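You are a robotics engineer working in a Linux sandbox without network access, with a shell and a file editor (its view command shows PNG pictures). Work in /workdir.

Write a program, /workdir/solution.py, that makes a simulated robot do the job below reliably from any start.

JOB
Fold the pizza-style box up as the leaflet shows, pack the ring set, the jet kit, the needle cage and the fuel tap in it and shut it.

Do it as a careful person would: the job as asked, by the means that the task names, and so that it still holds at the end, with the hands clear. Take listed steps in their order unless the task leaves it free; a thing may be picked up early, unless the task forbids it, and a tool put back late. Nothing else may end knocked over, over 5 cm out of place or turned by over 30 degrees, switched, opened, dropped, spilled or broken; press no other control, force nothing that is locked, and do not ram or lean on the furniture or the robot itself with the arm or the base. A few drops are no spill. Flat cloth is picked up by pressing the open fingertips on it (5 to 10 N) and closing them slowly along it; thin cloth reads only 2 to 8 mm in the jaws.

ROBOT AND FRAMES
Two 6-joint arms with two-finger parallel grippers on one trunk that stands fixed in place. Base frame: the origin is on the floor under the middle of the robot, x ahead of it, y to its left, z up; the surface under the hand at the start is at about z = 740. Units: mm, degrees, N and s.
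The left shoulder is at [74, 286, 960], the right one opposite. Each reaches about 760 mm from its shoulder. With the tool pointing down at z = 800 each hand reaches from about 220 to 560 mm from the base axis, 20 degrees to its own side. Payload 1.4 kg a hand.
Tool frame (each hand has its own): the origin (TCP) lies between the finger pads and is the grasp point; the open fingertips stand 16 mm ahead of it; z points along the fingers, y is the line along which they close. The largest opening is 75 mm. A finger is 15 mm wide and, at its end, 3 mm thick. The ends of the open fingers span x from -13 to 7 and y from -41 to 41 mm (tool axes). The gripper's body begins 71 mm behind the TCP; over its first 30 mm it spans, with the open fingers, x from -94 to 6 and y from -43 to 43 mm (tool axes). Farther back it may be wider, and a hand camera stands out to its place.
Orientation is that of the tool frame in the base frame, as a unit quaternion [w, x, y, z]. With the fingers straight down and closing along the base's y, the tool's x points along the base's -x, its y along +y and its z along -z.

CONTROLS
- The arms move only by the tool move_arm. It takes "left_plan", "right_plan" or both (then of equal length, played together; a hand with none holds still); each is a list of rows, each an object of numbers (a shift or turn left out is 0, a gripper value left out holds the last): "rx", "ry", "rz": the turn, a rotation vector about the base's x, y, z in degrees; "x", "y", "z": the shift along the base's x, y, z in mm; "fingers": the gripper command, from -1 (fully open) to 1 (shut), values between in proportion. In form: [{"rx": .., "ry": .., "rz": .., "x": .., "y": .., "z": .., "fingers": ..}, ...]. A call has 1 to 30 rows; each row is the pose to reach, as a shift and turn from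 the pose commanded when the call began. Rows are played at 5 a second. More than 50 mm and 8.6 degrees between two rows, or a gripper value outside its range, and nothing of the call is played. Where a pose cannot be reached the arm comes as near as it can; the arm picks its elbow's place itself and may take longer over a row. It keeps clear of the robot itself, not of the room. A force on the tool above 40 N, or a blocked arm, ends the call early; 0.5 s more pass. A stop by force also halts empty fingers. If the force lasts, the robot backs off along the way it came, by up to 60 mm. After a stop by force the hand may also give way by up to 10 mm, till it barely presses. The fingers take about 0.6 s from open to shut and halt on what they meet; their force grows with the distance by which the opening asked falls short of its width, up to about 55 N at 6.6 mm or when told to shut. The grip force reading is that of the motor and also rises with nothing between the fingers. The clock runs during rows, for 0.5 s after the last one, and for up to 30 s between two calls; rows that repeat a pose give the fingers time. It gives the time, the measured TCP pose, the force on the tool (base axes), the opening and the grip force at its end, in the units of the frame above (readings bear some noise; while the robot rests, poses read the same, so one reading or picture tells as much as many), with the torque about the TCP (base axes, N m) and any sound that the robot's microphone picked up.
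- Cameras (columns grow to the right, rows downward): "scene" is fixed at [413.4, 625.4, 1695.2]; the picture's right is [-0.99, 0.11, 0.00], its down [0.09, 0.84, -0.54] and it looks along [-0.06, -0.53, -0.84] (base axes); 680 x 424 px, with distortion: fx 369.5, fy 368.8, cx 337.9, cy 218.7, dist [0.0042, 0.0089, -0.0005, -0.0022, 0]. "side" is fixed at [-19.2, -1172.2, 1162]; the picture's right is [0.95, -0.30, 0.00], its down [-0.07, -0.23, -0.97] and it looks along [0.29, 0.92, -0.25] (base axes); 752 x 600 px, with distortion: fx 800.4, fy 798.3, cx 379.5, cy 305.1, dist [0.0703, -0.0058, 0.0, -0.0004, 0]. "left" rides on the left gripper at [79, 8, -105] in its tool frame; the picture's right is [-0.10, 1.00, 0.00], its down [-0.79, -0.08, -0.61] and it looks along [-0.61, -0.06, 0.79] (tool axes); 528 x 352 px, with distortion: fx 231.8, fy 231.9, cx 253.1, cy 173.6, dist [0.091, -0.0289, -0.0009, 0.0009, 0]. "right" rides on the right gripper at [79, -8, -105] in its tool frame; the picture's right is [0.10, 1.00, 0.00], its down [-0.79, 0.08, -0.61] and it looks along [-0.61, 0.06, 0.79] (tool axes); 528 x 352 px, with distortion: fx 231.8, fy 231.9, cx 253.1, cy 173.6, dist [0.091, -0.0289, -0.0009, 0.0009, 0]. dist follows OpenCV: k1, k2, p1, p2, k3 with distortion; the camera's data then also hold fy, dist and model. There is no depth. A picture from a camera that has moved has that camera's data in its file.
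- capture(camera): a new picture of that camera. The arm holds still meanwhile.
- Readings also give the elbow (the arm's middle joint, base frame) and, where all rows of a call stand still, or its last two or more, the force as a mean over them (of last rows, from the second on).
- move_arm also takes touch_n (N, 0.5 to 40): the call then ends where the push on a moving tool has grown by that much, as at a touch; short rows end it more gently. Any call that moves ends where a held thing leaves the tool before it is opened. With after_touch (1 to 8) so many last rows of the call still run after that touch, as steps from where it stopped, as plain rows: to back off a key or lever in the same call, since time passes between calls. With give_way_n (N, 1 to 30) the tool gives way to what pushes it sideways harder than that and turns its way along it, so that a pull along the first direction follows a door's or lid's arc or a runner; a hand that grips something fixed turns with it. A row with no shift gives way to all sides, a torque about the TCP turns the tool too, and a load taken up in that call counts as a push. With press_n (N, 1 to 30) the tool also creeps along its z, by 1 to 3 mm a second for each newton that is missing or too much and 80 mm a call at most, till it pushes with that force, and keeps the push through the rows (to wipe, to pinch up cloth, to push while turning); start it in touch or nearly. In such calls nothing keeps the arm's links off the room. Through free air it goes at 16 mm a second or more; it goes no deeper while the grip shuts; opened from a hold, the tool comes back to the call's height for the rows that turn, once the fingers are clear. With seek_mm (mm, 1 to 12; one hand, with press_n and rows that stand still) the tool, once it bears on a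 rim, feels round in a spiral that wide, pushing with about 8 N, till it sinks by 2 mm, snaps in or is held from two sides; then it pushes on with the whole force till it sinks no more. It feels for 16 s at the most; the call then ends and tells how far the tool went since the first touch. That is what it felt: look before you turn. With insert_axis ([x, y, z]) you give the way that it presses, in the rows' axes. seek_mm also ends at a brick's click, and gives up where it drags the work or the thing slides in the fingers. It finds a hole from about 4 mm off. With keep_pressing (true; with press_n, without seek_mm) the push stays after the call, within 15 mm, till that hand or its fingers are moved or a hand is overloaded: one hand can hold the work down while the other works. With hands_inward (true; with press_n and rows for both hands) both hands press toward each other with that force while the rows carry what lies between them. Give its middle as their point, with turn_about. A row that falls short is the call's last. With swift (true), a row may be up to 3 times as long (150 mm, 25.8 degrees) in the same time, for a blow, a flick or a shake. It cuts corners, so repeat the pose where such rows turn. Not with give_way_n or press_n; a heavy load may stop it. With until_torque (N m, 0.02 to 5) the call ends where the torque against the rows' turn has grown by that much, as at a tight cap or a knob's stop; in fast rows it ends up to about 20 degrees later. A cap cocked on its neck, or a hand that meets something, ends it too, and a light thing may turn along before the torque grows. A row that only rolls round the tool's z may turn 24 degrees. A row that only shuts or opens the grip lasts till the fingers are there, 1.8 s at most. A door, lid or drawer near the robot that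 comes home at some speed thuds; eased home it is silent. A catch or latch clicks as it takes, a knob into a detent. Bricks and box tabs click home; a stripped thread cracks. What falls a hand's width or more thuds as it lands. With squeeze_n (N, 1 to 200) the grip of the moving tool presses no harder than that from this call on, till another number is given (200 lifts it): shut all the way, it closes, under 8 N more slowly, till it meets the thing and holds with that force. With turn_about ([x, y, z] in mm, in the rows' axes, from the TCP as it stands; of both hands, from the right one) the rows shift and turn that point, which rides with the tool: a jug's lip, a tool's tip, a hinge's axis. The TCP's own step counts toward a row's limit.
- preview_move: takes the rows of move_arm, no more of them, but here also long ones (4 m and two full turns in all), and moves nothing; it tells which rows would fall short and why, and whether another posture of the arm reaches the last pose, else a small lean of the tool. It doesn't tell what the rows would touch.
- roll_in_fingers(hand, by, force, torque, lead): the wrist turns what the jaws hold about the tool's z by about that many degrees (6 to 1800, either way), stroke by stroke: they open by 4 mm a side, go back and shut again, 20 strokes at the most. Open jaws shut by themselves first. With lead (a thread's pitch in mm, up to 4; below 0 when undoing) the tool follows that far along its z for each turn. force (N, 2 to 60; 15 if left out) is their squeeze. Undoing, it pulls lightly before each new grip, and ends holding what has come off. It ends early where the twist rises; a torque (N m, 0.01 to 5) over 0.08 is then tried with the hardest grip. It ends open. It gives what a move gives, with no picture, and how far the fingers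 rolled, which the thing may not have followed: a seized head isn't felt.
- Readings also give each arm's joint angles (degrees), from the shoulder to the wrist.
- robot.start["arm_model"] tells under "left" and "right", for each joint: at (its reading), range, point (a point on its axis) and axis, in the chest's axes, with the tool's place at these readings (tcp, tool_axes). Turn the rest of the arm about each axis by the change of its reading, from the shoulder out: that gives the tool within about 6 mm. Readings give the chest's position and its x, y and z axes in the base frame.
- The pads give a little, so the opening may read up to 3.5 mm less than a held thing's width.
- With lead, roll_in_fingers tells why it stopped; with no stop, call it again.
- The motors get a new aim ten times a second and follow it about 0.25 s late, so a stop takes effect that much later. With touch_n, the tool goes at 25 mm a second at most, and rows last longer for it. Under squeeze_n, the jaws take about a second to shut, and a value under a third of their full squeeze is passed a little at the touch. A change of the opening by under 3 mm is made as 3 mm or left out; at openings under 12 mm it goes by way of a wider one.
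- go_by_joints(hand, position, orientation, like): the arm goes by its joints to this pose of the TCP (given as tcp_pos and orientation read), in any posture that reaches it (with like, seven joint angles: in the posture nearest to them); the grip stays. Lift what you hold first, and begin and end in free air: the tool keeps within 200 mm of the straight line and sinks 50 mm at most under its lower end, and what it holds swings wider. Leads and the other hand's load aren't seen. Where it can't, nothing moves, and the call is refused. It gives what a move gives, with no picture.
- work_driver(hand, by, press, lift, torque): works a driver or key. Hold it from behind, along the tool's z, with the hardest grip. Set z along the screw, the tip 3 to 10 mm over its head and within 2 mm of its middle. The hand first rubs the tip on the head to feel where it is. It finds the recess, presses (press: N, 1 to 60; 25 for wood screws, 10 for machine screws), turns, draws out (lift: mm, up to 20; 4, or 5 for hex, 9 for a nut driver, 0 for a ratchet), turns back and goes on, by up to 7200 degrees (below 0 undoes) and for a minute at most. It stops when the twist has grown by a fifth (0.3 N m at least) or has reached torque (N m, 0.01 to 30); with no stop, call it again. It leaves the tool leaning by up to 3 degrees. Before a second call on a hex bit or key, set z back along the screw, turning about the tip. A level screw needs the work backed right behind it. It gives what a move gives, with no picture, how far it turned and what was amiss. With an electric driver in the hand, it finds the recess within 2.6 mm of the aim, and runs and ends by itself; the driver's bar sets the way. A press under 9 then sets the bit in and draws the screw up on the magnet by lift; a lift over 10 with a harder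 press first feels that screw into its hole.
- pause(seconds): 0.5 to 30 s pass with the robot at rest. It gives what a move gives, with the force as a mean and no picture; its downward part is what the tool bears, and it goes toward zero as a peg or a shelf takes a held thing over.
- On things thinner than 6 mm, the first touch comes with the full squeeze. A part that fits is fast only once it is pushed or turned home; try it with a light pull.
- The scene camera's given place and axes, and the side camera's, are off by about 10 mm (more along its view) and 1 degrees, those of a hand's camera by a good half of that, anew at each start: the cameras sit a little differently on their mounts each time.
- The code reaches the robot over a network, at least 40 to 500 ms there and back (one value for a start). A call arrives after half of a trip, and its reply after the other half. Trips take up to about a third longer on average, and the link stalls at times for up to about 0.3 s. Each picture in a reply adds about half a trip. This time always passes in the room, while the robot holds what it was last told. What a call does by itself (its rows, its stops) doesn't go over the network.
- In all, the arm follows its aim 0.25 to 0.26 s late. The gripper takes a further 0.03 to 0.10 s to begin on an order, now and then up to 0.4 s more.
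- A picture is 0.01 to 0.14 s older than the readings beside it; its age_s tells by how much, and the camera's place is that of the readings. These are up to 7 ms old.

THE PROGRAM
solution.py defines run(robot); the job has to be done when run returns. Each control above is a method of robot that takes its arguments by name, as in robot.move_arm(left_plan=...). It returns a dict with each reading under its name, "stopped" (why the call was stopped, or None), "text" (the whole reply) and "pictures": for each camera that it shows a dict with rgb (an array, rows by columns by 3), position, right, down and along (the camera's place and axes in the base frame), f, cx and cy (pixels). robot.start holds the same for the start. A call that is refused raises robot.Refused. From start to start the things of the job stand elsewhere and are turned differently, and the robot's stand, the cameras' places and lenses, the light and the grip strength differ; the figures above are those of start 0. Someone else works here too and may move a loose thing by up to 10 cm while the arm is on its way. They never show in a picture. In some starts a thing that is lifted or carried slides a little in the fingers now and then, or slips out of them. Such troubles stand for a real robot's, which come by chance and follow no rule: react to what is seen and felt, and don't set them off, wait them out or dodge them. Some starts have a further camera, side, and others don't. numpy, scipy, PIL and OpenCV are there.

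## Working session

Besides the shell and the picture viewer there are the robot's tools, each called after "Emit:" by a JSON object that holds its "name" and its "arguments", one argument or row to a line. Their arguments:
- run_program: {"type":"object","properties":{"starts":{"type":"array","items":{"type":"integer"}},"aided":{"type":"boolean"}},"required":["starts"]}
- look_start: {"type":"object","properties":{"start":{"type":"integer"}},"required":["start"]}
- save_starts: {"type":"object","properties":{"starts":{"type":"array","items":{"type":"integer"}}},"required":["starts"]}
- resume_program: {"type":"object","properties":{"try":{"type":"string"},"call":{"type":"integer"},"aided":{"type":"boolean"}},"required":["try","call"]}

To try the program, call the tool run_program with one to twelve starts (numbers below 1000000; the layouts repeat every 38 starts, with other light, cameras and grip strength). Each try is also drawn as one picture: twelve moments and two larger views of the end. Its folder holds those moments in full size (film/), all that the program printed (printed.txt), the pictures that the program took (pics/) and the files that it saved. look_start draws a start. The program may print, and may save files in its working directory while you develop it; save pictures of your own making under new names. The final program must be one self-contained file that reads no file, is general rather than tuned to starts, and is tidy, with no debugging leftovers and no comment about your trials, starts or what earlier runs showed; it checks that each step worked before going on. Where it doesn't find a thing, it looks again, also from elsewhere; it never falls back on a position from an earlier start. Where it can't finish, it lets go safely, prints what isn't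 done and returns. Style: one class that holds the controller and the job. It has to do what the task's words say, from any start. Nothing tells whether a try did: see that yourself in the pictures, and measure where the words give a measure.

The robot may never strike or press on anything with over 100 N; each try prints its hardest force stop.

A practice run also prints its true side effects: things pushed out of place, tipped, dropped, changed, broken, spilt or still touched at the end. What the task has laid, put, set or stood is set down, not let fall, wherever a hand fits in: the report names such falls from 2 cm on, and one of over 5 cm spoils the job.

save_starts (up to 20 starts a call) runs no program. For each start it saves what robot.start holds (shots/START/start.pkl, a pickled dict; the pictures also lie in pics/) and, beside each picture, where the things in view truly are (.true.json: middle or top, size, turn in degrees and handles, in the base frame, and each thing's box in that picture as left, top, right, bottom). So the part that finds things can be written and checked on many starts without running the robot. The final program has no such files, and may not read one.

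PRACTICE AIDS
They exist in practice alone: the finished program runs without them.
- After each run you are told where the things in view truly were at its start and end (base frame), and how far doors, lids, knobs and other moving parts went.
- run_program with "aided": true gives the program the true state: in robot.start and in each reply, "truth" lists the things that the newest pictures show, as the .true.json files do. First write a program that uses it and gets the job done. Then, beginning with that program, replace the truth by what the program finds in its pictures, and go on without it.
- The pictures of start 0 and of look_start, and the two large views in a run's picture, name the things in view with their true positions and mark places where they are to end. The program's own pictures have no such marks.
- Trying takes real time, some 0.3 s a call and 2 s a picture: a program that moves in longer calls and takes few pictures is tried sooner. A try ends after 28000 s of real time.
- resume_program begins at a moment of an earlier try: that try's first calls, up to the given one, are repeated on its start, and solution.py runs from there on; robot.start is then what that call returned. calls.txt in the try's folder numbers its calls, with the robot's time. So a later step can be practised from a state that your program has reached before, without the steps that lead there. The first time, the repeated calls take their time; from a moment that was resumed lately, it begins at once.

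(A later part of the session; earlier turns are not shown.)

Emit:
{"name": "run_program", "arguments": {
  "starts": [3,6,7,8,9,10,11,12,20,30],
  "aided": true
}}

```text
start 3: the program ran to its end; ended at 579 s after 269 calls; force stops 1, the hardest at 40 N; side effects: po box left side is still touched; picture: runs/066_start3/film.png
truly, at the start (base frame, mm): pizza-style box middle [387.0, 59.0, 741.0], turned 18.0 degrees; ring set middle [549.0, -201.0, 749.0], turned 53.0 degrees; pizza-style box inside top [386.0, 60.0, 743.0], turned 18.0 degrees; jet kit middle [442.0, -275.0, 750.0], turned -79.0 degrees; needle cage middle [357.0, -241.0, 750.0], turned -58.0 degrees; fuel tap middle [695.0, -167.0, 750.0], turned 169.0 degrees; pizza-style box left side middle [281.0, 24.0, 741.0], turned to 0.0 degrees (shut 90.0, open 0.0); pizza-style box left back ear middle [245.0, 135.0, 741.0], turned to 0.0 degrees (shut 90.0, open 0.0); pizza-style box left front ear middle [317.0, -87.0, 741.0], turned to -0.0 degrees (shut 90.0, open 0.0); pizza-style box back wall middle [351.0, 169.0, 741.0], turned to -0.0 degrees (shut 90.0, open 0.0); pizza-style box front wall middle [423.0, -52.0, 741.0], turned to -0.0 degrees (shut 90.0, open 0.0); pizza-style box inner wall middle [440.0, -104.0, 741.0], turned to -0.0 degrees (shut 90.0, open 0.0); pizza-style box wall top middle [431.0, -78.0, 741.0], turned to -0.0 degrees (shut 90.0, open 0.0); pizza-style box left lid wing middle [219.0, 247.0, 741.0], turned to 0.0 degrees (shut 90.0, open 0.0); pizza-style box right side middle [492.0, 93.0, 741.0], turned to -0.0 degrees (shut 90.0, open 0.0); pizza-style box lid middle [316.0, 275.0, 741.0], turned to -0.0 degrees (shut 90.0, open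 0.0)
truly, at the end (base frame, mm): pizza-style box middle [417.0, -34.0, 743.0], turned 11.0 degrees; ring set middle [444.0, -450.0, 749.0], turned -23.0 degrees; pizza-style box inside top [416.0, -32.0, 745.0], turned 11.0 degrees; jet kit middle [317.0, -444.0, 750.0], turned -31.0 degrees; needle cage middle [377.0, -387.0, 750.0], turned -16.0 degrees; fuel tap middle [695.0, -167.0, 750.0], turned 169.0 degrees; pizza-style box left side middle [333.0, -49.0, 768.0], turned to 92.0 degrees (shut 90.0, open 0.0); pizza-style box left back ear middle [311.0, 64.0, 766.0], turned to -0.2 degrees (shut 90.0, open 0.0); pizza-style box inner wall middle [435.0, -131.0, 799.0], turned to 70.1 degrees (shut 90.0, open 0.0); pizza-style box left front ear middle [378.0, -131.0, 768.0], turned to 89.5 degrees (shut 90.0, open 0.0); pizza-style box wall top middle [439.0, -154.0, 787.0], turned to 36.5 degrees (shut 90.0, open 0.0); pizza-style box front wall middle [437.0, -139.0, 764.0], turned to 51.4 degrees (shut 90.0, open 0.0); pizza-style box back wall middle [395.0, 80.0, 742.0], turned to 0.9 degrees (shut 90.0, open 0.0); pizza-style box right front ear middle [496.0, -114.0, 774.0], turned to 78.7 degrees (shut 90.0, open 0.0); pizza-style box left lid wing middle [275.0, 174.0, 742.0], turned to 0.0 degrees (shut 90.0, open 0.0); pizza-style box right side middle [506.0, -17.0, 767.0], turned to 79.0 degrees (shut 90.0, open 0.0)
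truly, parts that move: pizza-style box left side turns from 90 (shut) to 0 (open) degrees: 0 at the start, 0 to 137.9 on the way, 92 at the end; pizza-style box left back ear turns from 90 (shut) to 0 (open) degrees: 0 at the start, -6.5 to 0.2 on the way, -0.2 at the end; pizza-style box left front ear turns from 90 (shut) to 0 (open) degrees: -0 at the start, -6.5 to 142.2 on the way, 89.5 at the end; pizza-style box back wall turns from 90 (shut) to 0 (open) degrees: -0 at the start, -0.1 to 0.9 on the way, 0.9 at the end; pizza-style box front wall turns from 90 (shut) to 0 (open) degrees: -0 at the start, -0.2 to 92.9 on the way, 51.4 at the end; pizza-style box inner wall turns from 90 (shut) to 0 (open) degrees: -0 at the start, -0.2 to 124.2 on the way, 70.1 at the end; pizza-style box wall top turns from 90 (shut) to 0 (open) degrees: -0 at the start, -0 to 69.7 on the way, 36.5 at the end; pizza-style box left lid wing turns from 90 (shut) to 0 (open) degrees: 0 at the start, 0 to 0 on the way, 0 at the end

start 6: the program ran to its end; ended at 657 s after 265 calls; force stops 2, the hardest at 40 N; side effects: po box left side is still touched; picture: runs/066_start6/film.png
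truly, at the start (base frame, mm): pizza-style box middle [468.0, 191.0, 741.0], turned 4.0 degrees; ring set middle [291.0, -304.0, 749.0], turned 137.0 degrees; pizza-style box inside top [468.0, 192.0, 743.0], turned 4.0 degrees; jet kit middle [260.0, 30.0, 750.0], turned -25.0 degrees; needle cage middle [309.0, -208.0, 750.0], turned 161.0 degrees; fuel tap middle [322.0, -103.0, 750.0], turned 87.0 degrees; pizza-style box left front ear middle [366.0, 65.0, 741.0], turned to -0.0 degrees (shut 90.0, open 0.0); pizza-style box left side middle [357.0, 182.0, 741.0], turned to 0.0 degrees (shut 90.0, open 0.0); pizza-style box front wall middle [476.0, 75.0, 741.0], turned to -0.0 degrees (shut 90.0, open 0.0); pizza-style box wall top middle [478.0, 47.0, 741.0], turned to -0.0 degrees (shut 90.0, open 0.0); pizza-style box left back ear middle [348.0, 298.0, 741.0], turned to 0.0 degrees (shut 90.0, open 0.0); pizza-style box inner wall middle [481.0, 20.0, 741.0], turned to 0.0 degrees (shut 90.0, open 0.0); pizza-style box back wall middle [459.0, 307.0, 741.0], turned to -0.0 degrees (shut 90.0, open 0.0); pizza-style box right front ear middle [587.0, 82.0, 741.0], turned to -0.0 degrees (shut 90.0, open 0.0); pizza-style box right side middle [579.0, 199.0, 741.0], turned to 0.0 degrees (shut 90.0, open 0.0); pizza-style box left lid wing middle [350.0, 413.0, 741.0], turned to 0.0 degrees (shut 90.0, open 0.0)
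truly, at the end (base frame, mm): pizza-style box middle [402.0, -44.0, 743.0], turned 10.0 degrees; ring set middle [337.0, -404.0, 749.0], turned 161.0 degrees; pizza-style box inside top [401.0, -43.0, 745.0], turned 10.0 degrees; jet kit middle [248.0, -405.0, 750.0], turned -28.0 degrees; needle cage middle [408.0, -388.0, 750.0], turned 167.0 degrees; fuel tap middle [487.0, -406.0, 750.0], turned -13.0 degrees; pizza-style box left side middle [317.0, -60.0, 768.0], turned to 92.0 degrees (shut 90.0, open 0.0); pizza-style box left back ear middle [296.0, 54.0, 765.0], turned to -0.5 degrees (shut 90.0, open 0.0); pizza-style box inner wall middle [421.0, -151.0, 809.0], turned to 67.8 degrees (shut 90.0, open 0.0); pizza-style box left front ear middle [362.0, -141.0, 768.0], turned to 90.2 degrees (shut 90.0, open 0.0); pizza-style box wall top middle [424.0, -165.0, 787.0], turned to 9.4 degrees (shut 90.0, open 0.0); pizza-style box front wall middle [421.0, -149.0, 765.0], turned to 52.4 degrees (shut 90.0, open 0.0); pizza-style box back wall middle [381.0, 70.0, 741.0], turned to 1.1 degrees (shut 90.0, open 0.0); pizza-style box right front ear middle [482.0, -125.0, 776.0], turned to 76.9 degrees (shut 90.0, open 0.0); pizza-style box left lid wing middle [260.0, 164.0, 742.0], turned to 0.1 degrees (shut 90.0, open 0.0); pizza-style box right side middle [492.0, -27.0, 767.0], turned to 75.8 degrees (shut 90.0, open 0.0)
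truly, parts that move: pizza-style box left front ear turns from 90 (shut) to 0 (open) degrees: -0 at the start, -4.3 to 142.2 on the way, 90.2 at the end; pizza-style box left side turns from 90 (shut) to 0 (open) degrees: 0 at the start, 0 to 136.8 on the way, 92 at the end; pizza-style box front wall turns from 90 (shut) to 0 (open) degrees: -0 at the start, -0.2 to 91.6 on the way, 52.4 at the end; pizza-style box wall top turns from 90 (shut) to 0 (open) degrees: -0 at the start, -0.1 to 16.5 on the way, 9.4 at the end; pizza-style box left back ear turns from 90 (shut) to 0 (open) degrees: 0 at the start, -4.3 to 0.3 on the way, -0.5 at the end; pizza-style box inner wall turns from 90 (shut) to 0 (open) degrees: 0 at the start, -0.1 to 113.5 on the way, 67.8 at the end; pizza-style box back wall turns from 90 (shut) to 0 (open) degrees: -0 at the start, -0.1 to 2.2 on the way, 1.1 at the end; pizza-style box right front ear turns from 90 (shut) to 0 (open) degrees: -0 at the start, -12.9 to 142.6 on the way, 76.9 at the end

start 7: the program ran to its end; ended at 891 s after 358 calls; force stops 0; side effects: none; picture: runs/066_start7/film.png
truly, at the start (base frame, mm): pizza-style box middle [380.0, 66.0, 741.0], turned 10.0 degrees; ring set middle [274.0, -379.0, 749.0], turned 7.0 degrees; pizza-style box inside top [379.0, 67.0, 743.0], turned 10.0 degrees; jet kit middle [302.0, -273.0, 750.0], turned 102.0 degrees; needle cage middle [389.0, -245.0, 750.0], turned -100.0 degrees; fuel tap middle [463.0, -367.0, 750.0], turned -101.0 degrees; pizza-style box left side middle [270.0, 47.0, 741.0], turned to 0.0 degrees (shut 90.0, open 0.0); pizza-style box left front ear middle [289.0, -69.0, 741.0], turned to -0.0 degrees (shut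 90.0, open 0.0); pizza-style box front wall middle [399.0, -49.0, 741.0], turned to -0.0 degrees (shut 90.0, open 0.0); pizza-style box wall top middle [403.0, -77.0, 741.0], turned to -0.0 degrees (shut 90.0, open 0.0); pizza-style box inner wall middle [408.0, -104.0, 741.0], turned to 0.0 degrees (shut 90.0, open 0.0); pizza-style box left back ear middle [251.0, 161.0, 741.0], turned to 0.0 degrees (shut 90.0, open 0.0); pizza-style box back wall middle [360.0, 180.0, 741.0], turned to -0.0 degrees (shut 90.0, open 0.0); pizza-style box right side middle [489.0, 84.0, 741.0], turned to 0.0 degrees (shut 90.0, open 0.0); pizza-style box right front ear middle [508.0, -32.0, 741.0], turned to -0.0 degrees (shut 90.0, open 0.0); pizza-style box right back ear middle [470.0, 198.0, 741.0], turned to 0.0 degrees (shut 90.0, open 0.0)
truly, at the end (base frame, mm): pizza-style box middle [388.0, 5.0, 741.0], turned -10.0 degrees; ring set middle [353.0, -24.0, 752.0], turned -10.0 degrees; pizza-style box inside top [388.0, 6.0, 743.0], turned -10.0 degrees; jet kit middle [358.0, 40.0, 753.0], turned -100.0 degrees; needle cage middle [418.0, -39.0, 753.0], turned -99.0 degrees; fuel tap middle [427.0, 25.0, 753.0], turned -100.0 degrees; pizza-style box lid flap middle [423.0, 213.0, 928.0], turned to 78.6 degrees (shut 90.0, open 0.0); pizza-style box left lid wing middle [334.0, 181.0, 854.0], turned to 89.3 degrees (shut 90.0, open 0.0); pizza-style box lid middle [418.0, 182.0, 841.0], turned to 24.6 degrees (shut 90.0, open 0.0); pizza-style box right lid wing middle [497.0, 154.0, 854.0], turned to 89.1 degrees (shut 90.0, open 0.0); pizza-style box left back ear middle [344.0, 101.0, 767.0], turned to 91.2 degrees (shut 90.0, open 0.0); pizza-style box back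 wall middle [407.0, 115.0, 755.0], turned to 32.8 degrees (shut 90.0, open 0.0); pizza-style box wall top middle [373.0, -83.0, 791.0], turned to 82.6 degrees (shut 90.0, open 0.0); pizza-style box right back ear middle [461.0, 82.0, 766.0], turned to 88.4 degrees (shut 90.0, open 0.0); pizza-style box front wall middle [372.0, -86.0, 766.0], turned to 89.5 degrees (shut 90.0, open 0.0); pizza-style box inner wall middle [373.0, -79.0, 767.0], turned to 96.5 degrees (shut 90.0, open 0.0)
truly, parts that move: pizza-style box left side turns from 90 (shut) to 0 (open) degrees: 0 at the start, 0 to 135.2 on the way, 88.8 at the end; pizza-style box left front ear turns from 90 (shut) to 0 (open) degrees: -0 at the start, -1.4 to 142.4 on the way, 89.6 at the end; pizza-style box front wall turns from 90 (shut) to 0 (open) degrees: -0 at the start, -0.3 to 90.7 on the way, 89.5 at the end; pizza-style box wall top turns from 90 (shut) to 0 (open) degrees: -0 at the start, -0 to 84.2 on the way, 82.6 at the end; pizza-style box inner wall turns from 90 (shut) to 0 (open) degrees: 0 at the start, -0.3 to 122.2 on the way, 96.5 at the end; pizza-style box left back ear turns from 90 (shut) to 0 (open) degrees: 0 at the start, -1.4 to 165.6 on the way, 91.2 at the end; pizza-style box back wall turns from 90 (shut) to 0 (open) degrees: -0 at the start, -0.2 to 90.5 on the way, 32.8 at the end; pizza-style box right side turns from 90 (shut) to 0 (open) degrees: 0 at the start, 0 to 133.9 on the way, 88.9 at the end

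start 8: the program ran to its end; ended at 884 s after 397 calls; force stops 2, the hardest at 40 N; side effects: none; picture: runs/066_start8/film.png
truly, at the start (base frame, mm): pizza-style box middle [395.0, 116.0, 741.0], turned -2.0 degrees; ring set middle [276.0, -140.0, 749.0], turned -170.0 degrees; pizza-style box inside top [395.0, 117.0, 743.0], turned -2.0 degrees; jet kit middle [330.0, -260.0, 750.0], turned 124.0 degrees; needle cage middle [209.0, -1.0, 750.0], turned 137.0 degrees; fuel tap middle [428.0, -189.0, 750.0], turned -165.0 degrees; pizza-style box inner wall middle [389.0, -56.0, 741.0], turned to 0.0 degrees (shut 90.0, open 0.0); pizza-style box left side middle [284.0, 120.0, 741.0], turned to 0.0 degrees (shut 90.0, open 0.0); pizza-style box left front ear middle [280.0, 2.0, 741.0], turned to -0.0 degrees (shut 90.0, open 0.0); pizza-style box wall top middle [390.0, -28.0, 741.0], turned to -0.0 degrees (shut 90.0, open 0.0); pizza-style box front wall middle [391.0, -1.0, 741.0], turned to -0.0 degrees (shut 90.0, open 0.0); pizza-style box left back ear middle [288.0, 235.0, 741.0], turned to 0.0 degrees (shut 90.0, open 0.0); pizza-style box right front ear middle [502.0, -6.0, 741.0], turned to -0.0 degrees (shut 90.0, open 0.0); pizza-style box back wall middle [399.0, 232.0, 741.0], turned to -0.0 degrees (shut 90.0, open 0.0); pizza-style box right side middle [506.0, 112.0, 741.0], turned to 0.0 degrees (shut 90.0, open 0.0); pizza-style box left lid wing middle [302.0, 350.0, 741.0], turned to 0.0 degrees (shut 90.0, open 0.0)
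truly, at the end (base frame, mm): pizza-style box middle [373.0, 10.0, 741.0], turned -7.0 degrees; ring set middle [338.0, -22.0, 752.0], turned 83.0 degrees; pizza-style box inside top [374.0, 11.0, 743.0], turned -7.0 degrees; jet kit middle [342.0, 48.0, 753.0], turned -98.0 degrees; needle cage middle [408.0, -32.0, 753.0], turned -97.0 degrees; fuel tap middle [410.0, 32.0, 753.0], turned -97.0 degrees; pizza-style box left back ear middle [325.0, 105.0, 766.0], turned to 89.4 degrees (shut 90.0, open 0.0); pizza-style box wall top middle [363.0, -78.0, 791.0], turned to 89.8 degrees (shut 90.0, open 0.0); pizza-style box back wall middle [384.0, 102.0, 766.0], turned to 87.3 degrees (shut 90.0, open 0.0); pizza-style box front wall middle [363.0, -82.0, 766.0], turned to 89.4 degrees (shut 90.0, open 0.0); pizza-style box left front ear middle [306.0, -71.0, 766.0], turned to 89.6 degrees (shut 90.0, open 0.0); pizza-style box lid flap middle [364.0, -70.0, 777.0], turned to 88.6 degrees (shut 90.0, open 0.0); pizza-style box inner wall middle [363.0, -74.0, 766.0], turned to 89.3 degrees (shut 90.0, open 0.0); pizza-style box right front ear middle [420.0, -85.0, 766.0], turned to 89.6 degrees (shut 90.0, open 0.0); pizza-style box right back ear middle [443.0, 90.0, 766.0], turned to 89.4 degrees (shut 90.0, open 0.0); pizza-style box left lid wing middle [292.0, 23.0, 775.0], turned to 88.7 degrees (shut 90.0, open 0.0)
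truly, parts that move: pizza-style box inner wall turns from 90 (shut) to 0 (open) degrees: 0 at the start, -0.1 to 124.1 on the way, 89.3 at the end; pizza-style box left side turns from 90 (shut) to 0 (open) degrees: 0 at the start, 0 to 140.6 on the way, 89.6 at the end; pizza-style box left front ear turns from 90 (shut) to 0 (open) degrees: -0 at the start, -12.2 to 142.3 on the way, 89.6 at the end; pizza-style box wall top turns from 90 (shut) to 0 (open) degrees: -0 at the start, -0.1 to 91.5 on the way, 89.8 at the end; pizza-style box front wall turns from 90 (shut) to 0 (open) degrees: -0 at the start, -0.2 to 90.7 on the way, 89.4 at the end; pizza-style box left back ear turns from 90 (shut) to 0 (open) degrees: 0 at the start, -12.1 to 166.8 on the way, 89.4 at the end; pizza-style box right front ear turns from 90 (shut) to 0 (open) degrees: -0 at the start, -5.6 to 142.7 on the way, 89.6 at the end; pizza-style box back wall turns from 90 (shut) to 0 (open) degrees: -0 at the start, -0.3 to 90.5 on the way, 87.3 at the end

start 9: the program ran to its end; ended at 330 s after 146 calls; force stops 1, the hardest at 40 N; side effects: po box roll is still touched; po box inner is still touched; picture: runs/066_start9/film.png
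truly, at the start (base frame, mm): pizza-style box middle [423.0, 249.0, 741.0], turned -7.0 degrees; ring set middle [669.0, -13.0, 749.0], turned -102.0 degrees; pizza-style box inside top [424.0, 251.0, 743.0], turned -7.0 degrees; jet kit middle [315.0, 2.0, 750.0], turned 118.0 degrees; needle cage middle [575.0, -56.0, 750.0], turned -133.0 degrees; fuel tap middle [427.0, -9.0, 750.0], turned -110.0 degrees; pizza-style box left side middle [313.0, 263.0, 741.0], turned to 0.0 degrees (shut 90.0, open 0.0); pizza-style box left front ear middle [299.0, 146.0, 741.0], turned to -0.0 degrees (shut 90.0, open 0.0); pizza-style box left back ear middle [328.0, 378.0, 741.0], turned to 0.0 degrees (shut 90.0, open 0.0); pizza-style box front wall middle [409.0, 134.0, 741.0], turned to -0.0 degrees (shut 90.0, open 0.0); pizza-style box back wall middle [438.0, 365.0, 741.0], turned to -0.0 degrees (shut 90.0, open 0.0); pizza-style box wall top middle [406.0, 106.0, 741.0], turned to -0.0 degrees (shut 90.0, open 0.0); pizza-style box inner wall middle [402.0, 79.0, 741.0], turned to 0.0 degrees (shut 90.0, open 0.0); pizza-style box right side middle [534.0, 236.0, 741.0], turned to 0.0 degrees (shut 90.0, open 0.0); pizza-style box left lid wing middle [351.0, 491.0, 741.0], turned to 0.0 degrees (shut 90.0, open 0.0); pizza-style box right front ear middle [519.0, 119.0, 741.0], turned to -0.0 degrees (shut 90.0, open 0.0)
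truly, at the end (base frame, mm): pizza-style box middle [346.0, -39.0, 742.0], turned 8.0 degrees; ring set middle [669.0, -13.0, 749.0], turned -102.0 degrees; pizza-style box inside top [346.0, -37.0, 743.0], turned 8.0 degrees; jet kit middle [654.0, -297.0, 750.0], turned 0.0 degrees; needle cage middle [577.0, -269.0, 750.0], turned -176.0 degrees; fuel tap middle [596.0, -193.0, 750.0], turned -170.0 degrees; pizza-style box inner wall middle [367.0, -198.0, 762.0], turned to 57.3 degrees (shut 90.0, open 0.0); pizza-style box wall top middle [365.0, -182.0, 741.0], turned to 0.4 degrees (shut 90.0, open 0.0); pizza-style box front wall middle [361.0, -154.0, 741.0], turned to -0.1 degrees (shut 90.0, open 0.0); pizza-style box back wall middle [331.0, 77.0, 742.0], turned to -0.0 degrees (shut 90.0, open 0.0); pizza-style box left front ear middle [292.0, -145.0, 773.0], turned to 70.2 degrees (shut 90.0, open 0.0); pizza-style box right front ear middle [424.0, -126.0, 773.0], turned to 73.1 degrees (shut 90.0, open 0.0); pizza-style box right back ear middle [423.0, 88.0, 765.0], turned to -0.9 degrees (shut 90.0, open 0.0); pizza-style box left back ear middle [238.0, 64.0, 765.0], turned to 0.1 degrees (shut 90.0, open 0.0); pizza-style box lid middle [316.0, 187.0, 741.0], turned to 0.0 degrees (shut 90.0, open 0.0); pizza-style box right side middle [438.0, -26.0, 765.0], turned to 74.5 degrees (shut 90.0, open 0.0)
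truly, parts that move: pizza-style box left side turns from 90 (shut) to 0 (open) degrees: 0 at the start, 0 to 138.7 on the way, 73.4 at the end; pizza-style box left front ear turns from 90 (shut) to 0 (open) degrees: -0 at the start, -8.1 to 138.5 on the way, 70.2 at the end; pizza-style box left back ear turns from 90 (shut) to 0 (open) degrees: 0 at the start, -8.1 to 0.2 on the way, 0.1 at the end; pizza-style box front wall turns from 90 (shut) to 0 (open) degrees: -0 at the start, -0.3 to 0.6 on the way, -0.1 at the end; pizza-style box back wall turns from 90 (shut) to 0 (open) degrees: -0 at the start, -0.3 to 0.1 on the way, -0 at the end; pizza-style box wall top turns from 90 (shut) to 0 (open) degrees: -0 at the start, -0.9 to 3.3 on the way, 0.4 at the end; pizza-style box inner wall turns from 90 (shut) to 0 (open) degrees: 0 at the start, 0 to 65.4 on the way, 57.3 at the end; pizza-style box right side turns from 90 (shut) to 0 (open) degrees: 0 at the start, 0 to 136.7 on the way, 74.5 at the end

start 10: the program ran to its end; ended at 566 s after 259 calls; force stops 0; side effects: po box left side is still touched; picture: runs/066_start10/film.png
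truly, at the start (base frame, mm): pizza-style box middle [413.0, 180.0, 741.0], turned 17.0 degrees; ring set middle [240.0, 0.0, 749.0], turned 167.0 degrees; pizza-style box inside top [412.0, 181.0, 743.0], turned 17.0 degrees; jet kit middle [347.0, -179.0, 750.0], turned -165.0 degrees; needle cage middle [428.0, -259.0, 750.0], turned -121.0 degrees; fuel tap middle [352.0, -63.0, 750.0], turned 169.0 degrees; pizza-style box left side middle [306.0, 147.0, 741.0], turned to 0.0 degrees (shut 90.0, open 0.0); pizza-style box left front ear middle [341.0, 35.0, 741.0], turned to -0.0 degrees (shut 90.0, open 0.0); pizza-style box left back ear middle [272.0, 257.0, 741.0], turned to 0.0 degrees (shut 90.0, open 0.0); pizza-style box front wall middle [447.0, 69.0, 741.0], turned to -0.0 degrees (shut 90.0, open 0.0); pizza-style box wall top middle [455.0, 42.0, 741.0], turned to -0.0 degrees (shut 90.0, open 0.0); pizza-style box inner wall middle [464.0, 16.0, 741.0], turned to 0.0 degrees (shut 90.0, open 0.0); pizza-style box back wall middle [378.0, 291.0, 741.0], turned to -0.0 degrees (shut 90.0, open 0.0); pizza-style box left lid wing middle [248.0, 370.0, 741.0], turned to 0.0 degrees (shut 90.0, open 0.0); pizza-style box right side middle [519.0, 213.0, 741.0], turned to 0.0 degrees (shut 90.0, open 0.0); pizza-style box right front ear middle [553.0, 100.0, 741.0], turned to -0.0 degrees (shut 90.0, open 0.0)
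truly, at the end (base frame, mm): pizza-style box middle [386.0, -48.0, 742.0], turned 11.0 degrees; ring set middle [637.0, -365.0, 749.0], turned 84.0 degrees; pizza-style box inside top [386.0, -46.0, 743.0], turned 11.0 degrees; jet kit middle [233.0, -354.0, 750.0], turned 165.0 degrees; needle cage middle [544.0, -361.0, 750.0], turned 174.0 degrees; fuel tap middle [575.0, -287.0, 750.0], turned -177.0 degrees; pizza-style box left side middle [302.0, -64.0, 767.0], turned to 92.0 degrees (shut 90.0, open 0.0); pizza-style box left back ear middle [280.0, 49.0, 766.0], turned to -0.1 degrees (shut 90.0, open 0.0); pizza-style box inner wall middle [407.0, -158.0, 807.0], turned to 65.0 degrees (shut 90.0, open 0.0); pizza-style box left front ear middle [347.0, -145.0, 766.0], turned to 90.4 degrees (shut 90.0, open 0.0); pizza-style box wall top middle [410.0, -169.0, 784.0], turned to 5.5 degrees (shut 90.0, open 0.0); pizza-style box front wall middle [406.0, -153.0, 762.0], turned to 52.2 degrees (shut 90.0, open 0.0); pizza-style box back wall middle [364.0, 66.0, 742.0], turned to 0.3 degrees (shut 90.0, open 0.0); pizza-style box right front ear middle [471.0, -130.0, 775.0], turned to 74.0 degrees (shut 90.0, open 0.0); pizza-style box left lid wing middle [243.0, 159.0, 742.0], turned to 0.1 degrees (shut 90.0, open 0.0); pizza-style box right side middle [479.0, -30.0, 765.0], turned to 71.7 degrees (shut 90.0, open 0.0)
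truly, parts that move: pizza-style box left side turns from 90 (shut) to 0 (open) degrees: 0 at the start, 0 to 139.3 on the way, 92 at the end; pizza-style box left front ear turns from 90 (shut) to 0 (open) degrees: -0 at the start, -9.5 to 142.7 on the way, 90.4 at the end; pizza-style box left back ear turns from 90 (shut) to 0 (open) degrees: 0 at the start, -9.5 to 0.1 on the way, -0.1 at the end; pizza-style box front wall turns from 90 (shut) to 0 (open) degrees: -0 at the start, -0.2 to 90.7 on the way, 52.2 at the end; pizza-style box wall top turns from 90 (shut) to 0 (open) degrees: -0 at the start, -0 to 17.3 on the way, 5.5 at the end; pizza-style box inner wall turns from 90 (shut) to 0 (open) degrees: 0 at the start, -0.2 to 116.8 on the way, 65 at the end; pizza-style box back wall turns from 90 (shut) to 0 (open) degrees: -0 at the start, -0.2 to 0.8 on the way, 0.3 at the end; pizza-style box left lid wing turns from 90 (shut) to 0 (open) degrees: 0 at the start, 0 to 0.1 on the way, 0.1 at the end

start 11: the program ran to its end; ended at 952 s after 451 calls; force stops 2, the hardest at 40 N; side effects: none; picture: runs/066_start11/film.png
truly, at the start (base frame, mm): pizza-style box middle [389.0, 179.0, 741.0], turned -1.0 degrees; ring set middle [436.0, -311.0, 749.0], turned -117.0 degrees; pizza-style box inside top [389.0, 181.0, 743.0], turned -1.0 degrees; jet kit middle [338.0, -272.0, 750.0], turned 138.0 degrees; needle cage middle [643.0, -282.0, 750.0], turned 1.0 degrees; fuel tap middle [559.0, -74.0, 750.0], turned 9.0 degrees; pizza-style box left front ear middle [276.0, 64.0, 741.0], turned to -0.0 degrees (shut 90.0, open 0.0); pizza-style box wall top middle [386.0, 35.0, 741.0], turned to -0.0 degrees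 (shut 90.0, open 0.0); pizza-style box front wall middle [387.0, 63.0, 741.0], turned to -0.0 degrees (shut 90.0, open 0.0); pizza-style box inner wall middle [385.0, 8.0, 741.0], turned to 0.0 degrees (shut 90.0, open 0.0); pizza-style box left side middle [278.0, 182.0, 741.0], turned to 0.0 degrees (shut 90.0, open 0.0); pizza-style box right front ear middle [498.0, 59.0, 741.0], turned to -0.0 degrees (shut 90.0, open 0.0); pizza-style box left back ear middle [281.0, 297.0, 741.0], turned to 0.0 degrees (shut 90.0, open 0.0); pizza-style box right side middle [500.0, 177.0, 741.0], turned to 0.0 degrees (shut 90.0, open 0.0); pizza-style box back wall middle [392.0, 295.0, 741.0], turned to -0.0 degrees (shut 90.0, open 0.0); pizza-style box right back ear middle [503.0, 292.0, 741.0], turned to 0.0 degrees (shut 90.0, open 0.0)
truly, at the end (base frame, mm): pizza-style box middle [401.0, 13.0, 741.0], turned -9.0 degrees; ring set middle [366.0, -16.0, 752.0], turned -99.0 degrees; pizza-style box inside top [401.0, 14.0, 743.0], turned -9.0 degrees; jet kit middle [369.0, 48.0, 753.0], turned -99.0 degrees; needle cage middle [432.0, -32.0, 753.0], turned 81.0 degrees; fuel tap middle [437.0, 35.0, 753.0], turned 81.0 degrees; pizza-style box lid flap middle [434.0, 217.0, 930.0], turned to 79.1 degrees (shut 90.0, open 0.0); pizza-style box left lid wing middle [345.0, 186.0, 855.0], turned to 87.8 degrees (shut 90.0, open 0.0); pizza-style box lid middle [429.0, 188.0, 842.0], turned to 26.0 degrees (shut 90.0, open 0.0); pizza-style box right lid wing middle [508.0, 160.0, 855.0], turned to 88.7 degrees (shut 90.0, open 0.0); pizza-style box left back ear middle [356.0, 110.0, 766.0], turned to 88.8 degrees (shut 90.0, open 0.0); pizza-style box back wall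 middle [418.0, 123.0, 755.0], turned to 33.0 degrees (shut 90.0, open 0.0); pizza-style box right back ear middle [473.0, 91.0, 766.0], turned to 87.5 degrees (shut 90.0, open 0.0); pizza-style box wall top middle [386.0, -75.0, 791.0], turned to 89.1 degrees (shut 90.0, open 0.0); pizza-style box front wall middle [386.0, -78.0, 766.0], turned to 89.4 degrees (shut 90.0, open 0.0); pizza-style box inner wall middle [387.0, -71.0, 766.0], turned to 90.1 degrees (shut 90.0, open 0.0)
truly, parts that move: pizza-style box left front ear turns from 90 (shut) to 0 (open) degrees: -0 at the start, -1.4 to 142.4 on the way, 89.6 at the end; pizza-style box wall top turns from 90 (shut) to 0 (open) degrees: -0 at the start, -0.1 to 90.2 on the way, 89.1 at the end; pizza-style box front wall turns from 90 (shut) to 0 (open) degrees: -0 at the start, -0.2 to 92.9 on the way, 89.4 at the end; pizza-style box inner wall turns from 90 (shut) to 0 (open) degrees: 0 at the start, -0.1 to 125.2 on the way, 90.1 at the end; pizza-style box left side turns from 90 (shut) to 0 (open) degrees: 0 at the start, 0 to 135.4 on the way, 89.1 at the end; pizza-style box right front ear turns from 90 (shut) to 0 (open) degrees: -0 at the start, -12.2 to 142.8 on the way, 89.6 at the end; pizza-style box left back ear turns from 90 (shut) to 0 (open) degrees: 0 at the start, -1.4 to 165.5 on the way, 88.8 at the end; pizza-style box right side turns from 90 (shut) to 0 (open) degrees: 0 at the start, 0 to 140.6 on the way, 89.5 at the end

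start 12: the program ran to its end; ended at 1033 s after 416 calls; force stops 1, the hardest at 40 N; side effects: none; picture: runs/066_start12/film.png
truly, at the start (base frame, mm): pizza-style box middle [408.0, 90.0, 741.0], turned -20.0 degrees; ring set middle [275.0, -259.0, 749.0], turned -60.0 degrees; pizza-style box inside top [409.0, 91.0, 743.0], turned -20.0 degrees; jet kit middle [475.0, -277.0, 750.0], turned 69.0 degrees; needle cage middle [561.0, -107.0, 750.0], turned -135.0 degrees; fuel tap middle [369.0, -255.0, 750.0], turned -61.0 degrees; pizza-style box left front ear middle [264.0, 18.0, 741.0], turned to -0.0 degrees (shut 90.0, open 0.0); pizza-style box left side middle [304.0, 128.0, 741.0], turned to 0.0 degrees (shut 90.0, open 0.0); pizza-style box inner wall middle [349.0, -71.0, 741.0], turned to 0.0 degrees (shut 90.0, open 0.0); pizza-style box front wall middle [368.0, -20.0, 741.0], turned to -0.0 degrees (shut 90.0, open 0.0); pizza-style box wall top middle [359.0, -46.0, 741.0], turned to -0.0 degrees (shut 90.0, open 0.0); pizza-style box right front ear middle [472.0, -59.0, 741.0], turned to -0.0 degrees (shut 90.0, open 0.0); pizza-style box left back ear middle [344.0, 236.0, 741.0], turned to 0.0 degrees (shut 90.0, open 0.0); pizza-style box back wall middle [448.0, 199.0, 741.0], turned to -0.0 degrees (shut 90.0, open 0.0); pizza-style box right side middle [513.0, 51.0, 741.0], turned to 0.0 degrees (shut 90.0, open 0.0); pizza-style box right back ear middle [552.0, 160.0, 741.0], turned to 0.0 degrees (shut 90.0, open 0.0)
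truly, at the end (base frame, mm): pizza-style box middle [400.0, -8.0, 741.0], turned -14.0 degrees; ring set middle [363.0, -37.0, 752.0], turned -14.0 degrees; pizza-style box inside top [401.0, -7.0, 743.0], turned -14.0 degrees; jet kit middle [374.0, 33.0, 753.0], turned 75.0 degrees; needle cage middle [427.0, -54.0, 753.0], turned -104.0 degrees; fuel tap middle [444.0, 15.0, 753.0], turned 75.0 degrees; pizza-style box left lid wing middle [355.0, 149.0, 861.0], turned to 86.0 degrees (shut 90.0, open 0.0); pizza-style box lid flap middle [442.0, 153.0, 943.0], turned to 81.7 degrees (shut 90.0, open 0.0); pizza-style box lid middle [440.0, 145.0, 852.0], turned to 37.3 degrees (shut 90.0, open 0.0); pizza-style box right lid wing middle [515.0, 108.0, 861.0], turned to 89.4 degrees (shut 90.0, open 0.0); pizza-style box left back ear middle [365.0, 92.0, 766.0], turned to 90.0 degrees (shut 90.0, open 0.0); pizza-style box back wall middle [428.0, 100.0, 756.0], turned to 35.0 degrees (shut 90.0, open 0.0); pizza-style box wall top middle [378.0, -94.0, 791.0], turned to 86.4 degrees (shut 90.0, open 0.0); pizza-style box front wall middle [378.0, -97.0, 766.0], turned to 89.4 degrees (shut 90.0, open 0.0); pizza-style box right front ear middle [434.0, -108.0, 767.0], turned to 89.6 degrees (shut 90.0, open 0.0); pizza-style box inner wall middle [379.0, -90.0, 767.0], turned to 92.8 degrees (shut 90.0, open 0.0)
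truly, parts that move: pizza-style box left front ear turns from 90 (shut) to 0 (open) degrees: -0 at the start, -5.5 to 141.9 on the way, 89.6 at the end; pizza-style box left side turns from 90 (shut) to 0 (open) degrees: 0 at the start, 0 to 137.4 on the way, 89 at the end; pizza-style box inner wall turns from 90 (shut) to 0 (open) degrees: 0 at the start, 0 to 124.1 on the way, 92.8 at the end; pizza-style box front wall turns from 90 (shut) to 0 (open) degrees: -0 at the start, -0.2 to 90.7 on the way, 89.4 at the end; pizza-style box wall top turns from 90 (shut) to 0 (open) degrees: -0 at the start, -0.7 to 88.6 on the way, 86.4 at the end; pizza-style box right front ear turns from 90 (shut) to 0 (open) degrees: -0 at the start, -10.7 to 142.8 on the way, 89.6 at the end; pizza-style box left back ear turns from 90 (shut) to 0 (open) degrees: 0 at the start, -5.5 to 165.2 on the way, 90 at the end; pizza-style box back wall turns from 90 (shut) to 0 (open) degrees: -0 at the start, -1.2 to 90.5 on the way, 35 at the end

start 20: the program ran to its end; ended at 1003 s after 458 calls; force stops 3, the hardest at 42 N; side effects: none; picture: runs/066_start20/film.png
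truly, at the start (base frame, mm): pizza-style box middle [479.0, 153.0, 741.0], turned 15.0 degrees; ring set middle [410.0, -213.0, 749.0], turned 93.0 degrees; pizza-style box inside top [479.0, 155.0, 743.0], turned 15.0 degrees; jet kit middle [610.0, -311.0, 750.0], turned 98.0 degrees; needle cage middle [376.0, -103.0, 750.0], turned 160.0 degrees; fuel tap middle [618.0, -175.0, 750.0], turned -34.0 degrees; pizza-style box left side middle [372.0, 124.0, 741.0], turned to 0.0 degrees (shut 90.0, open 0.0); pizza-style box left front ear middle [403.0, 10.0, 741.0], turned to -0.0 degrees (shut 90.0, open 0.0); pizza-style box left back ear middle [342.0, 235.0, 741.0], turned to 0.0 degrees (shut 90.0, open 0.0); pizza-style box front wall middle [510.0, 41.0, 741.0], turned to -0.0 degrees (shut 90.0, open 0.0); pizza-style box wall top middle [517.0, 14.0, 741.0], turned to -0.0 degrees (shut 90.0, open 0.0); pizza-style box inner wall middle [524.0, -13.0, 741.0], turned to 0.0 degrees (shut 90.0, open 0.0); pizza-style box back wall middle [449.0, 265.0, 741.0], turned to -0.0 degrees (shut 90.0, open 0.0); pizza-style box left lid wing middle [321.0, 349.0, 741.0], turned to 0.0 degrees (shut 90.0, open 0.0); pizza-style box right side middle [587.0, 182.0, 741.0], turned to 0.0 degrees (shut 90.0, open 0.0); pizza-style box right front ear middle [617.0, 69.0, 741.0], turned to -0.0 degrees (shut 90.0, open 0.0)
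truly, at the end (base frame, mm): pizza-style box middle [389.0, -8.0, 741.0], turned -16.0 degrees; ring set middle [351.0, -39.0, 752.0], turned 74.0 degrees; pizza-style box inside top [390.0, -6.0, 743.0], turned -16.0 degrees; jet kit middle [363.0, 34.0, 753.0], turned 74.0 degrees; needle cage middle [416.0, -53.0, 753.0], turned -105.0 degrees; fuel tap middle [428.0, 10.0, 753.0], turned 74.0 degrees; pizza-style box lid flap middle [448.0, 196.0, 928.0], turned to 76.7 degrees (shut 90.0, open 0.0); pizza-style box left lid wing middle [357.0, 173.0, 854.0], turned to 92.5 degrees (shut 90.0, open 0.0); pizza-style box lid middle [439.0, 165.0, 841.0], turned to 24.8 degrees (shut 90.0, open 0.0); pizza-style box right lid wing middle [515.0, 128.0, 854.0], turned to 87.2 degrees (shut 90.0, open 0.0); pizza-style box left back ear middle [357.0, 93.0, 766.0], turned to 89.6 degrees (shut 90.0, open 0.0); pizza-style box back wall middle [421.0, 100.0, 755.0], turned to 32.5 degrees (shut 90.0, open 0.0); pizza-style box wall top middle [365.0, -93.0, 791.0], turned to 89.1 degrees (shut 90.0, open 0.0); pizza-style box right front ear middle [420.0, -109.0, 766.0], turned to 89.6 degrees (shut 90.0, open 0.0); pizza-style box front wall middle [364.0, -96.0, 766.0], turned to 89.4 degrees (shut 90.0, open 0.0); pizza-style box inner wall middle [366.0, -89.0, 766.0], turned to 90.1 degrees (shut 90.0, open 0.0)
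truly, parts that move: pizza-style box left side turns from 90 (shut) to 0 (open) degrees: 0 at the start, 0 to 136.9 on the way, 89.1 at the end; pizza-style box left front ear turns from 90 (shut) to 0 (open) degrees: -0 at the start, -4.7 to 142.9 on the way, 89.6 at the end; pizza-style box left back ear turns from 90 (shut) to 0 (open) degrees: 0 at the start, -4.7 to 166.8 on the way, 89.6 at the end; pizza-style box front wall turns from 90 (shut) to 0 (open) degrees: -0 at the start, -0.2 to 92 on the way, 89.4 at the end; pizza-style box wall top turns from 90 (shut) to 0 (open) degrees: -0 at the start, -0.1 to 91.1 on the way, 89.1 at the end; pizza-style box inner wall turns from 90 (shut) to 0 (open) degrees: 0 at the start, -0.1 to 122.4 on the way, 90.1 at the end; pizza-style box back wall turns from 90 (shut) to 0 (open) degrees: -0 at the start, -0.4 to 90.5 on the way, 32.5 at the end; pizza-style box left lid wing turns from 90 (shut) to 0 (open) degrees: 0 at the start, 0 to 166.8 on the way, 92.5 at the end

start 30: the program ran to its end; ended at 441 s after 201 calls; force stops 2, the hardest at 40 N; side effects: none; picture: runs/066_start30/film.png
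truly, at the start (base frame, mm): pizza-style box middle [430.0, 302.0, 741.0], turned -38.0 degrees; ring set middle [414.0, -66.0, 749.0], turned 65.0 degrees; pizza-style box inside top [432.0, 303.0, 743.0], turned -38.0 degrees; jet kit middle [441.0, -193.0, 750.0], turned -136.0 degrees; needle cage middle [506.0, -18.0, 750.0], turned 1.0 degrees; fuel tap middle [252.0, -172.0, 750.0], turned -22.0 degrees; pizza-style box wall top middle [343.0, 188.0, 741.0], turned to -0.0 degrees (shut 90.0, open 0.0); pizza-style box front wall middle [360.0, 210.0, 741.0], turned to -0.0 degrees (shut 90.0, open 0.0); pizza-style box inner wall middle [326.0, 166.0, 741.0], turned to 0.0 degrees (shut 90.0, open 0.0); pizza-style box right front ear middle [447.0, 141.0, 741.0], turned to -0.0 degrees (shut 90.0, open 0.0); pizza-style box left front ear middle [271.0, 276.0, 741.0], turned to -0.0 degrees (shut 90.0, open 0.0); pizza-style box right side middle [519.0, 234.0, 741.0], turned to 0.0 degrees (shut 90.0, open 0.0); pizza-style box left side middle [342.0, 370.0, 741.0], turned to 0.0 degrees (shut 90.0, open 0.0); pizza-style box back wall middle [501.0, 394.0, 741.0], turned to -0.0 degrees (shut 90.0, open 0.0); pizza-style box right back ear middle [589.0, 326.0, 741.0], turned to 0.0 degrees (shut 90.0, open 0.0); pizza-style box left back ear middle [413.0, 461.0, 741.0], turned to 0.0 degrees (shut 90.0, open 0.0)
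truly, at the end (base frame, mm): pizza-style box middle [297.0, -169.0, 741.0], turned 2.0 degrees; ring set middle [659.0, -316.0, 749.0], turned -2.0 degrees; pizza-style box inside top [297.0, -168.0, 743.0], turned 2.0 degrees; jet kit middle [567.0, -319.0, 750.0], turned 178.0 degrees; needle cage middle [588.0, -169.0, 750.0], turned 13.0 degrees; fuel tap middle [600.0, -243.0, 750.0], turned -84.0 degrees; pizza-style box inner wall middle [300.0, -280.0, 803.0], turned to 69.7 degrees (shut 90.0, open 0.0); pizza-style box left front ear middle [235.0, -267.0, 772.0], turned to 75.7 degrees (shut 90.0, open 0.0); pizza-style box wall top middle [301.0, -294.0, 782.0], turned to 11.3 degrees (shut 90.0, open 0.0); pizza-style box front wall middle [300.0, -277.0, 760.0], turned to 50.2 degrees (shut 90.0, open 0.0); pizza-style box left side middle [205.0, -172.0, 765.0], turned to 75.6 degrees (shut 90.0, open 0.0); pizza-style box right front ear middle [366.0, -263.0, 773.0], turned to 74.7 degrees (shut 90.0, open 0.0); pizza-style box lid flap middle [287.0, 164.0, 742.0], turned to 0.6 degrees (shut 90.0, open 0.0); pizza-style box right side middle [390.0, -167.0, 765.0], turned to 74.3 degrees (shut 90.0, open 0.0); pizza-style box lid middle [290.0, 58.0, 742.0], turned to -0.0 degrees (shut 90.0, open 0.0); pizza-style box left lid wing middle [189.0, 58.0, 742.0], turned to 0.4 degrees (shut 90.0, open 0.0)
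truly, parts that move: pizza-style box wall top turns from 90 (shut) to 0 (open) degrees: -0 at the start, -0.1 to 20.3 on the way, 11.3 at the end; pizza-style box front wall turns from 90 (shut) to 0 (open) degrees: -0 at the start, -0.2 to 90.7 on the way, 50.2 at the end; pizza-style box inner wall turns from 90 (shut) to 0 (open) degrees: 0 at the start, -0.2 to 121.5 on the way, 69.7 at the end; pizza-style box right front ear turns from 90 (shut) to 0 (open) degrees: -0 at the start, -1.4 to 142.4 on the way, 74.7 at the end; pizza-style box left front ear turns from 90 (shut) to 0 (open) degrees: -0 at the start, -9.1 to 141.9 on the way, 75.7 at the end; pizza-style box right side turns from 90 (shut) to 0 (open) degrees: 0 at the start, 0 to 133.3 on the way, 74.3 at the end; pizza-style box left side turns from 90 (shut) to 0 (open) degrees: 0 at the start, 0 to 139 on the way, 75.6 at the end; pizza-style box back wall turns from 90 (shut) to 0 (open) degrees: -0 at the start, -0.1 to 2.4 on the way, 2.4 at the end
```

```bash
cd /workdir; for n in 3 6 7 8 9 10 11 12 20 30; do echo "$n: $(grep -E "^MARK" runs/066_start$n/log.txt | awk '{printf "%s@%s ",$2,$4}') $(grep -A12 "^END" runs/066_start$n/log.txt | tail -3 | cut -c1-200) LOST=$(grep -c LOST runs/066_start$n/log.txt)"; done; sed -n '/MARK pack_parts/,$p' runs/066_start7/log.txt | grep -v "travel\|choose" | sed -E 's/(fuel|jet |need|ring)\[[^]]*\]//g' | cut -c1-170 | head -36
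```

```text
3: survey@6 clear_way@46 fold_sides@104 turn_front_ears@126  END FAIL lock the front wall LOST=2
6: survey@6 clear_way@47 fold_sides@108 turn_front_ears@127  END FAIL lock the front wall LOST=1
7: survey@6 clear_way@26 fold_sides@84 turn_front_ears@102 fold_front@157 turn_back_ears@200 fold_wings@266 lift_lid@292 pack_parts@336  END FAIL find the box LOST=5
8: survey@6 clear_way@48 fold_sides@108 turn_front_ears@129 fold_front@211 turn_back_ears@254 fold_wings@305 lift_lid@331 pack_parts@375 shut@395 retire@397  END ok LOST=0
9: survey@6 clear_way@49 fold_sides@111 turn_front_ears@133  END FAIL take the hand off the box LOST=0
10: survey@6 clear_way@46 fold_sides@90 turn_front_ears@119  END FAIL lock the front wall LOST=0
11: survey@6 clear_way@36 fold_sides@106 turn_front_ears@124 fold_front@222 turn_back_ears@265 fold_wings@359 lift_lid@385 pack_parts@429  END FAIL find the box LOST=9
12: survey@6 clear_way@46 fold_sides@109 turn_front_ears@131 fold_front@180 turn_back_ears@223 fold_wings@275 lift_lid@302 pack_parts@346  END FAIL find the box LOST=14
20: survey@9 clear_way@39 fold_sides@98 turn_front_ears@120 fold_front@250 turn_back_ears@301 fold_wings@354 lift_lid@380 pack_parts@436  END FAIL find the box LOST=7
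30: survey@6 clear_way@47 fold_sides@113 turn_front_ears@132  END FAIL reach the front wall with both hands LOST=1
MARK pack_parts call 336 847s 14:55:22 [383. 19. -6.] LS=89 RS=89 LFE=90 RFE=90 LBE=91 RBE=88 FW=90 WT=83 IW=96 BW=32 LW=89 RW=89 FL=65
338 850s get_behind l:[-5 301 27] e[-5 -2 -2] a[0 1 0] F[1 1 2] w0/42 D7 |
340 look r 0.55 d [7. 1. -2.] boxerr [-17. -2. -1.] WT~88(83) IW~92(96) RW~95(89) |
341 858s lower_lid r:[-4 -110 46] e[-4 0 0] a[1 0 0] F[1 -1 3] w0/45 D8 |
342 861s lower_lid l:[-1 72 121] e[-1 2 0] a[0 0 0] F[0 3 -4] w0/42 D13 | 382 15 -6     BW=90 LID=20
343 864s lower_lid l:[0 67 74] e[0 -5 5] a[-2 0 0] F[-7 1 3] w75/0 D10 | RBE=90 LID=62
344 866s lower_lid r:[1 -116 78] e[1 1 1] a[1 0 0] F[-6 -4 1] w0/44 D4 |
345 look r 0.42 LOST d [0. 0. 0.] boxerr [-16. 3. -2.] WT~88(83) IW~92(96) |
346 868s let_go l:[4 72 111] e[4 1 1] a[0 -1 0] F[-1 0 -3] w74/0 D10 | 382 13 -5  BW=84 LID=47
354 look l 0.17 LOST d [0. 0. 0.] boxerr [-6. 126. -45.] WT~88(83) BW~88(33) LID~62(46) RW~95(89) FL~66(94) |
354 look r 0.19 LOST d [0. 0. 0.] boxerr [-6. 126. -45.] WT~88(83) BW~88(33) LID~62(46) RW~95(89) FL~66(94) |
358 look l 0.11 LOST d [0. 0. 0.] boxerr [-7. 77. -93.] WT~88(83) IW~92(96) BW~88(33) LID~62(25) RW~95(89) FL~66(79) |
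358 look r 0.41 LOST d [0. 0. 0.] boxerr [-7. 77. -93.] WT~88(83) IW~92(96) BW~88(33) LID~62(25) RW~95(89) FL~66(79) |
END FAIL find the box
```

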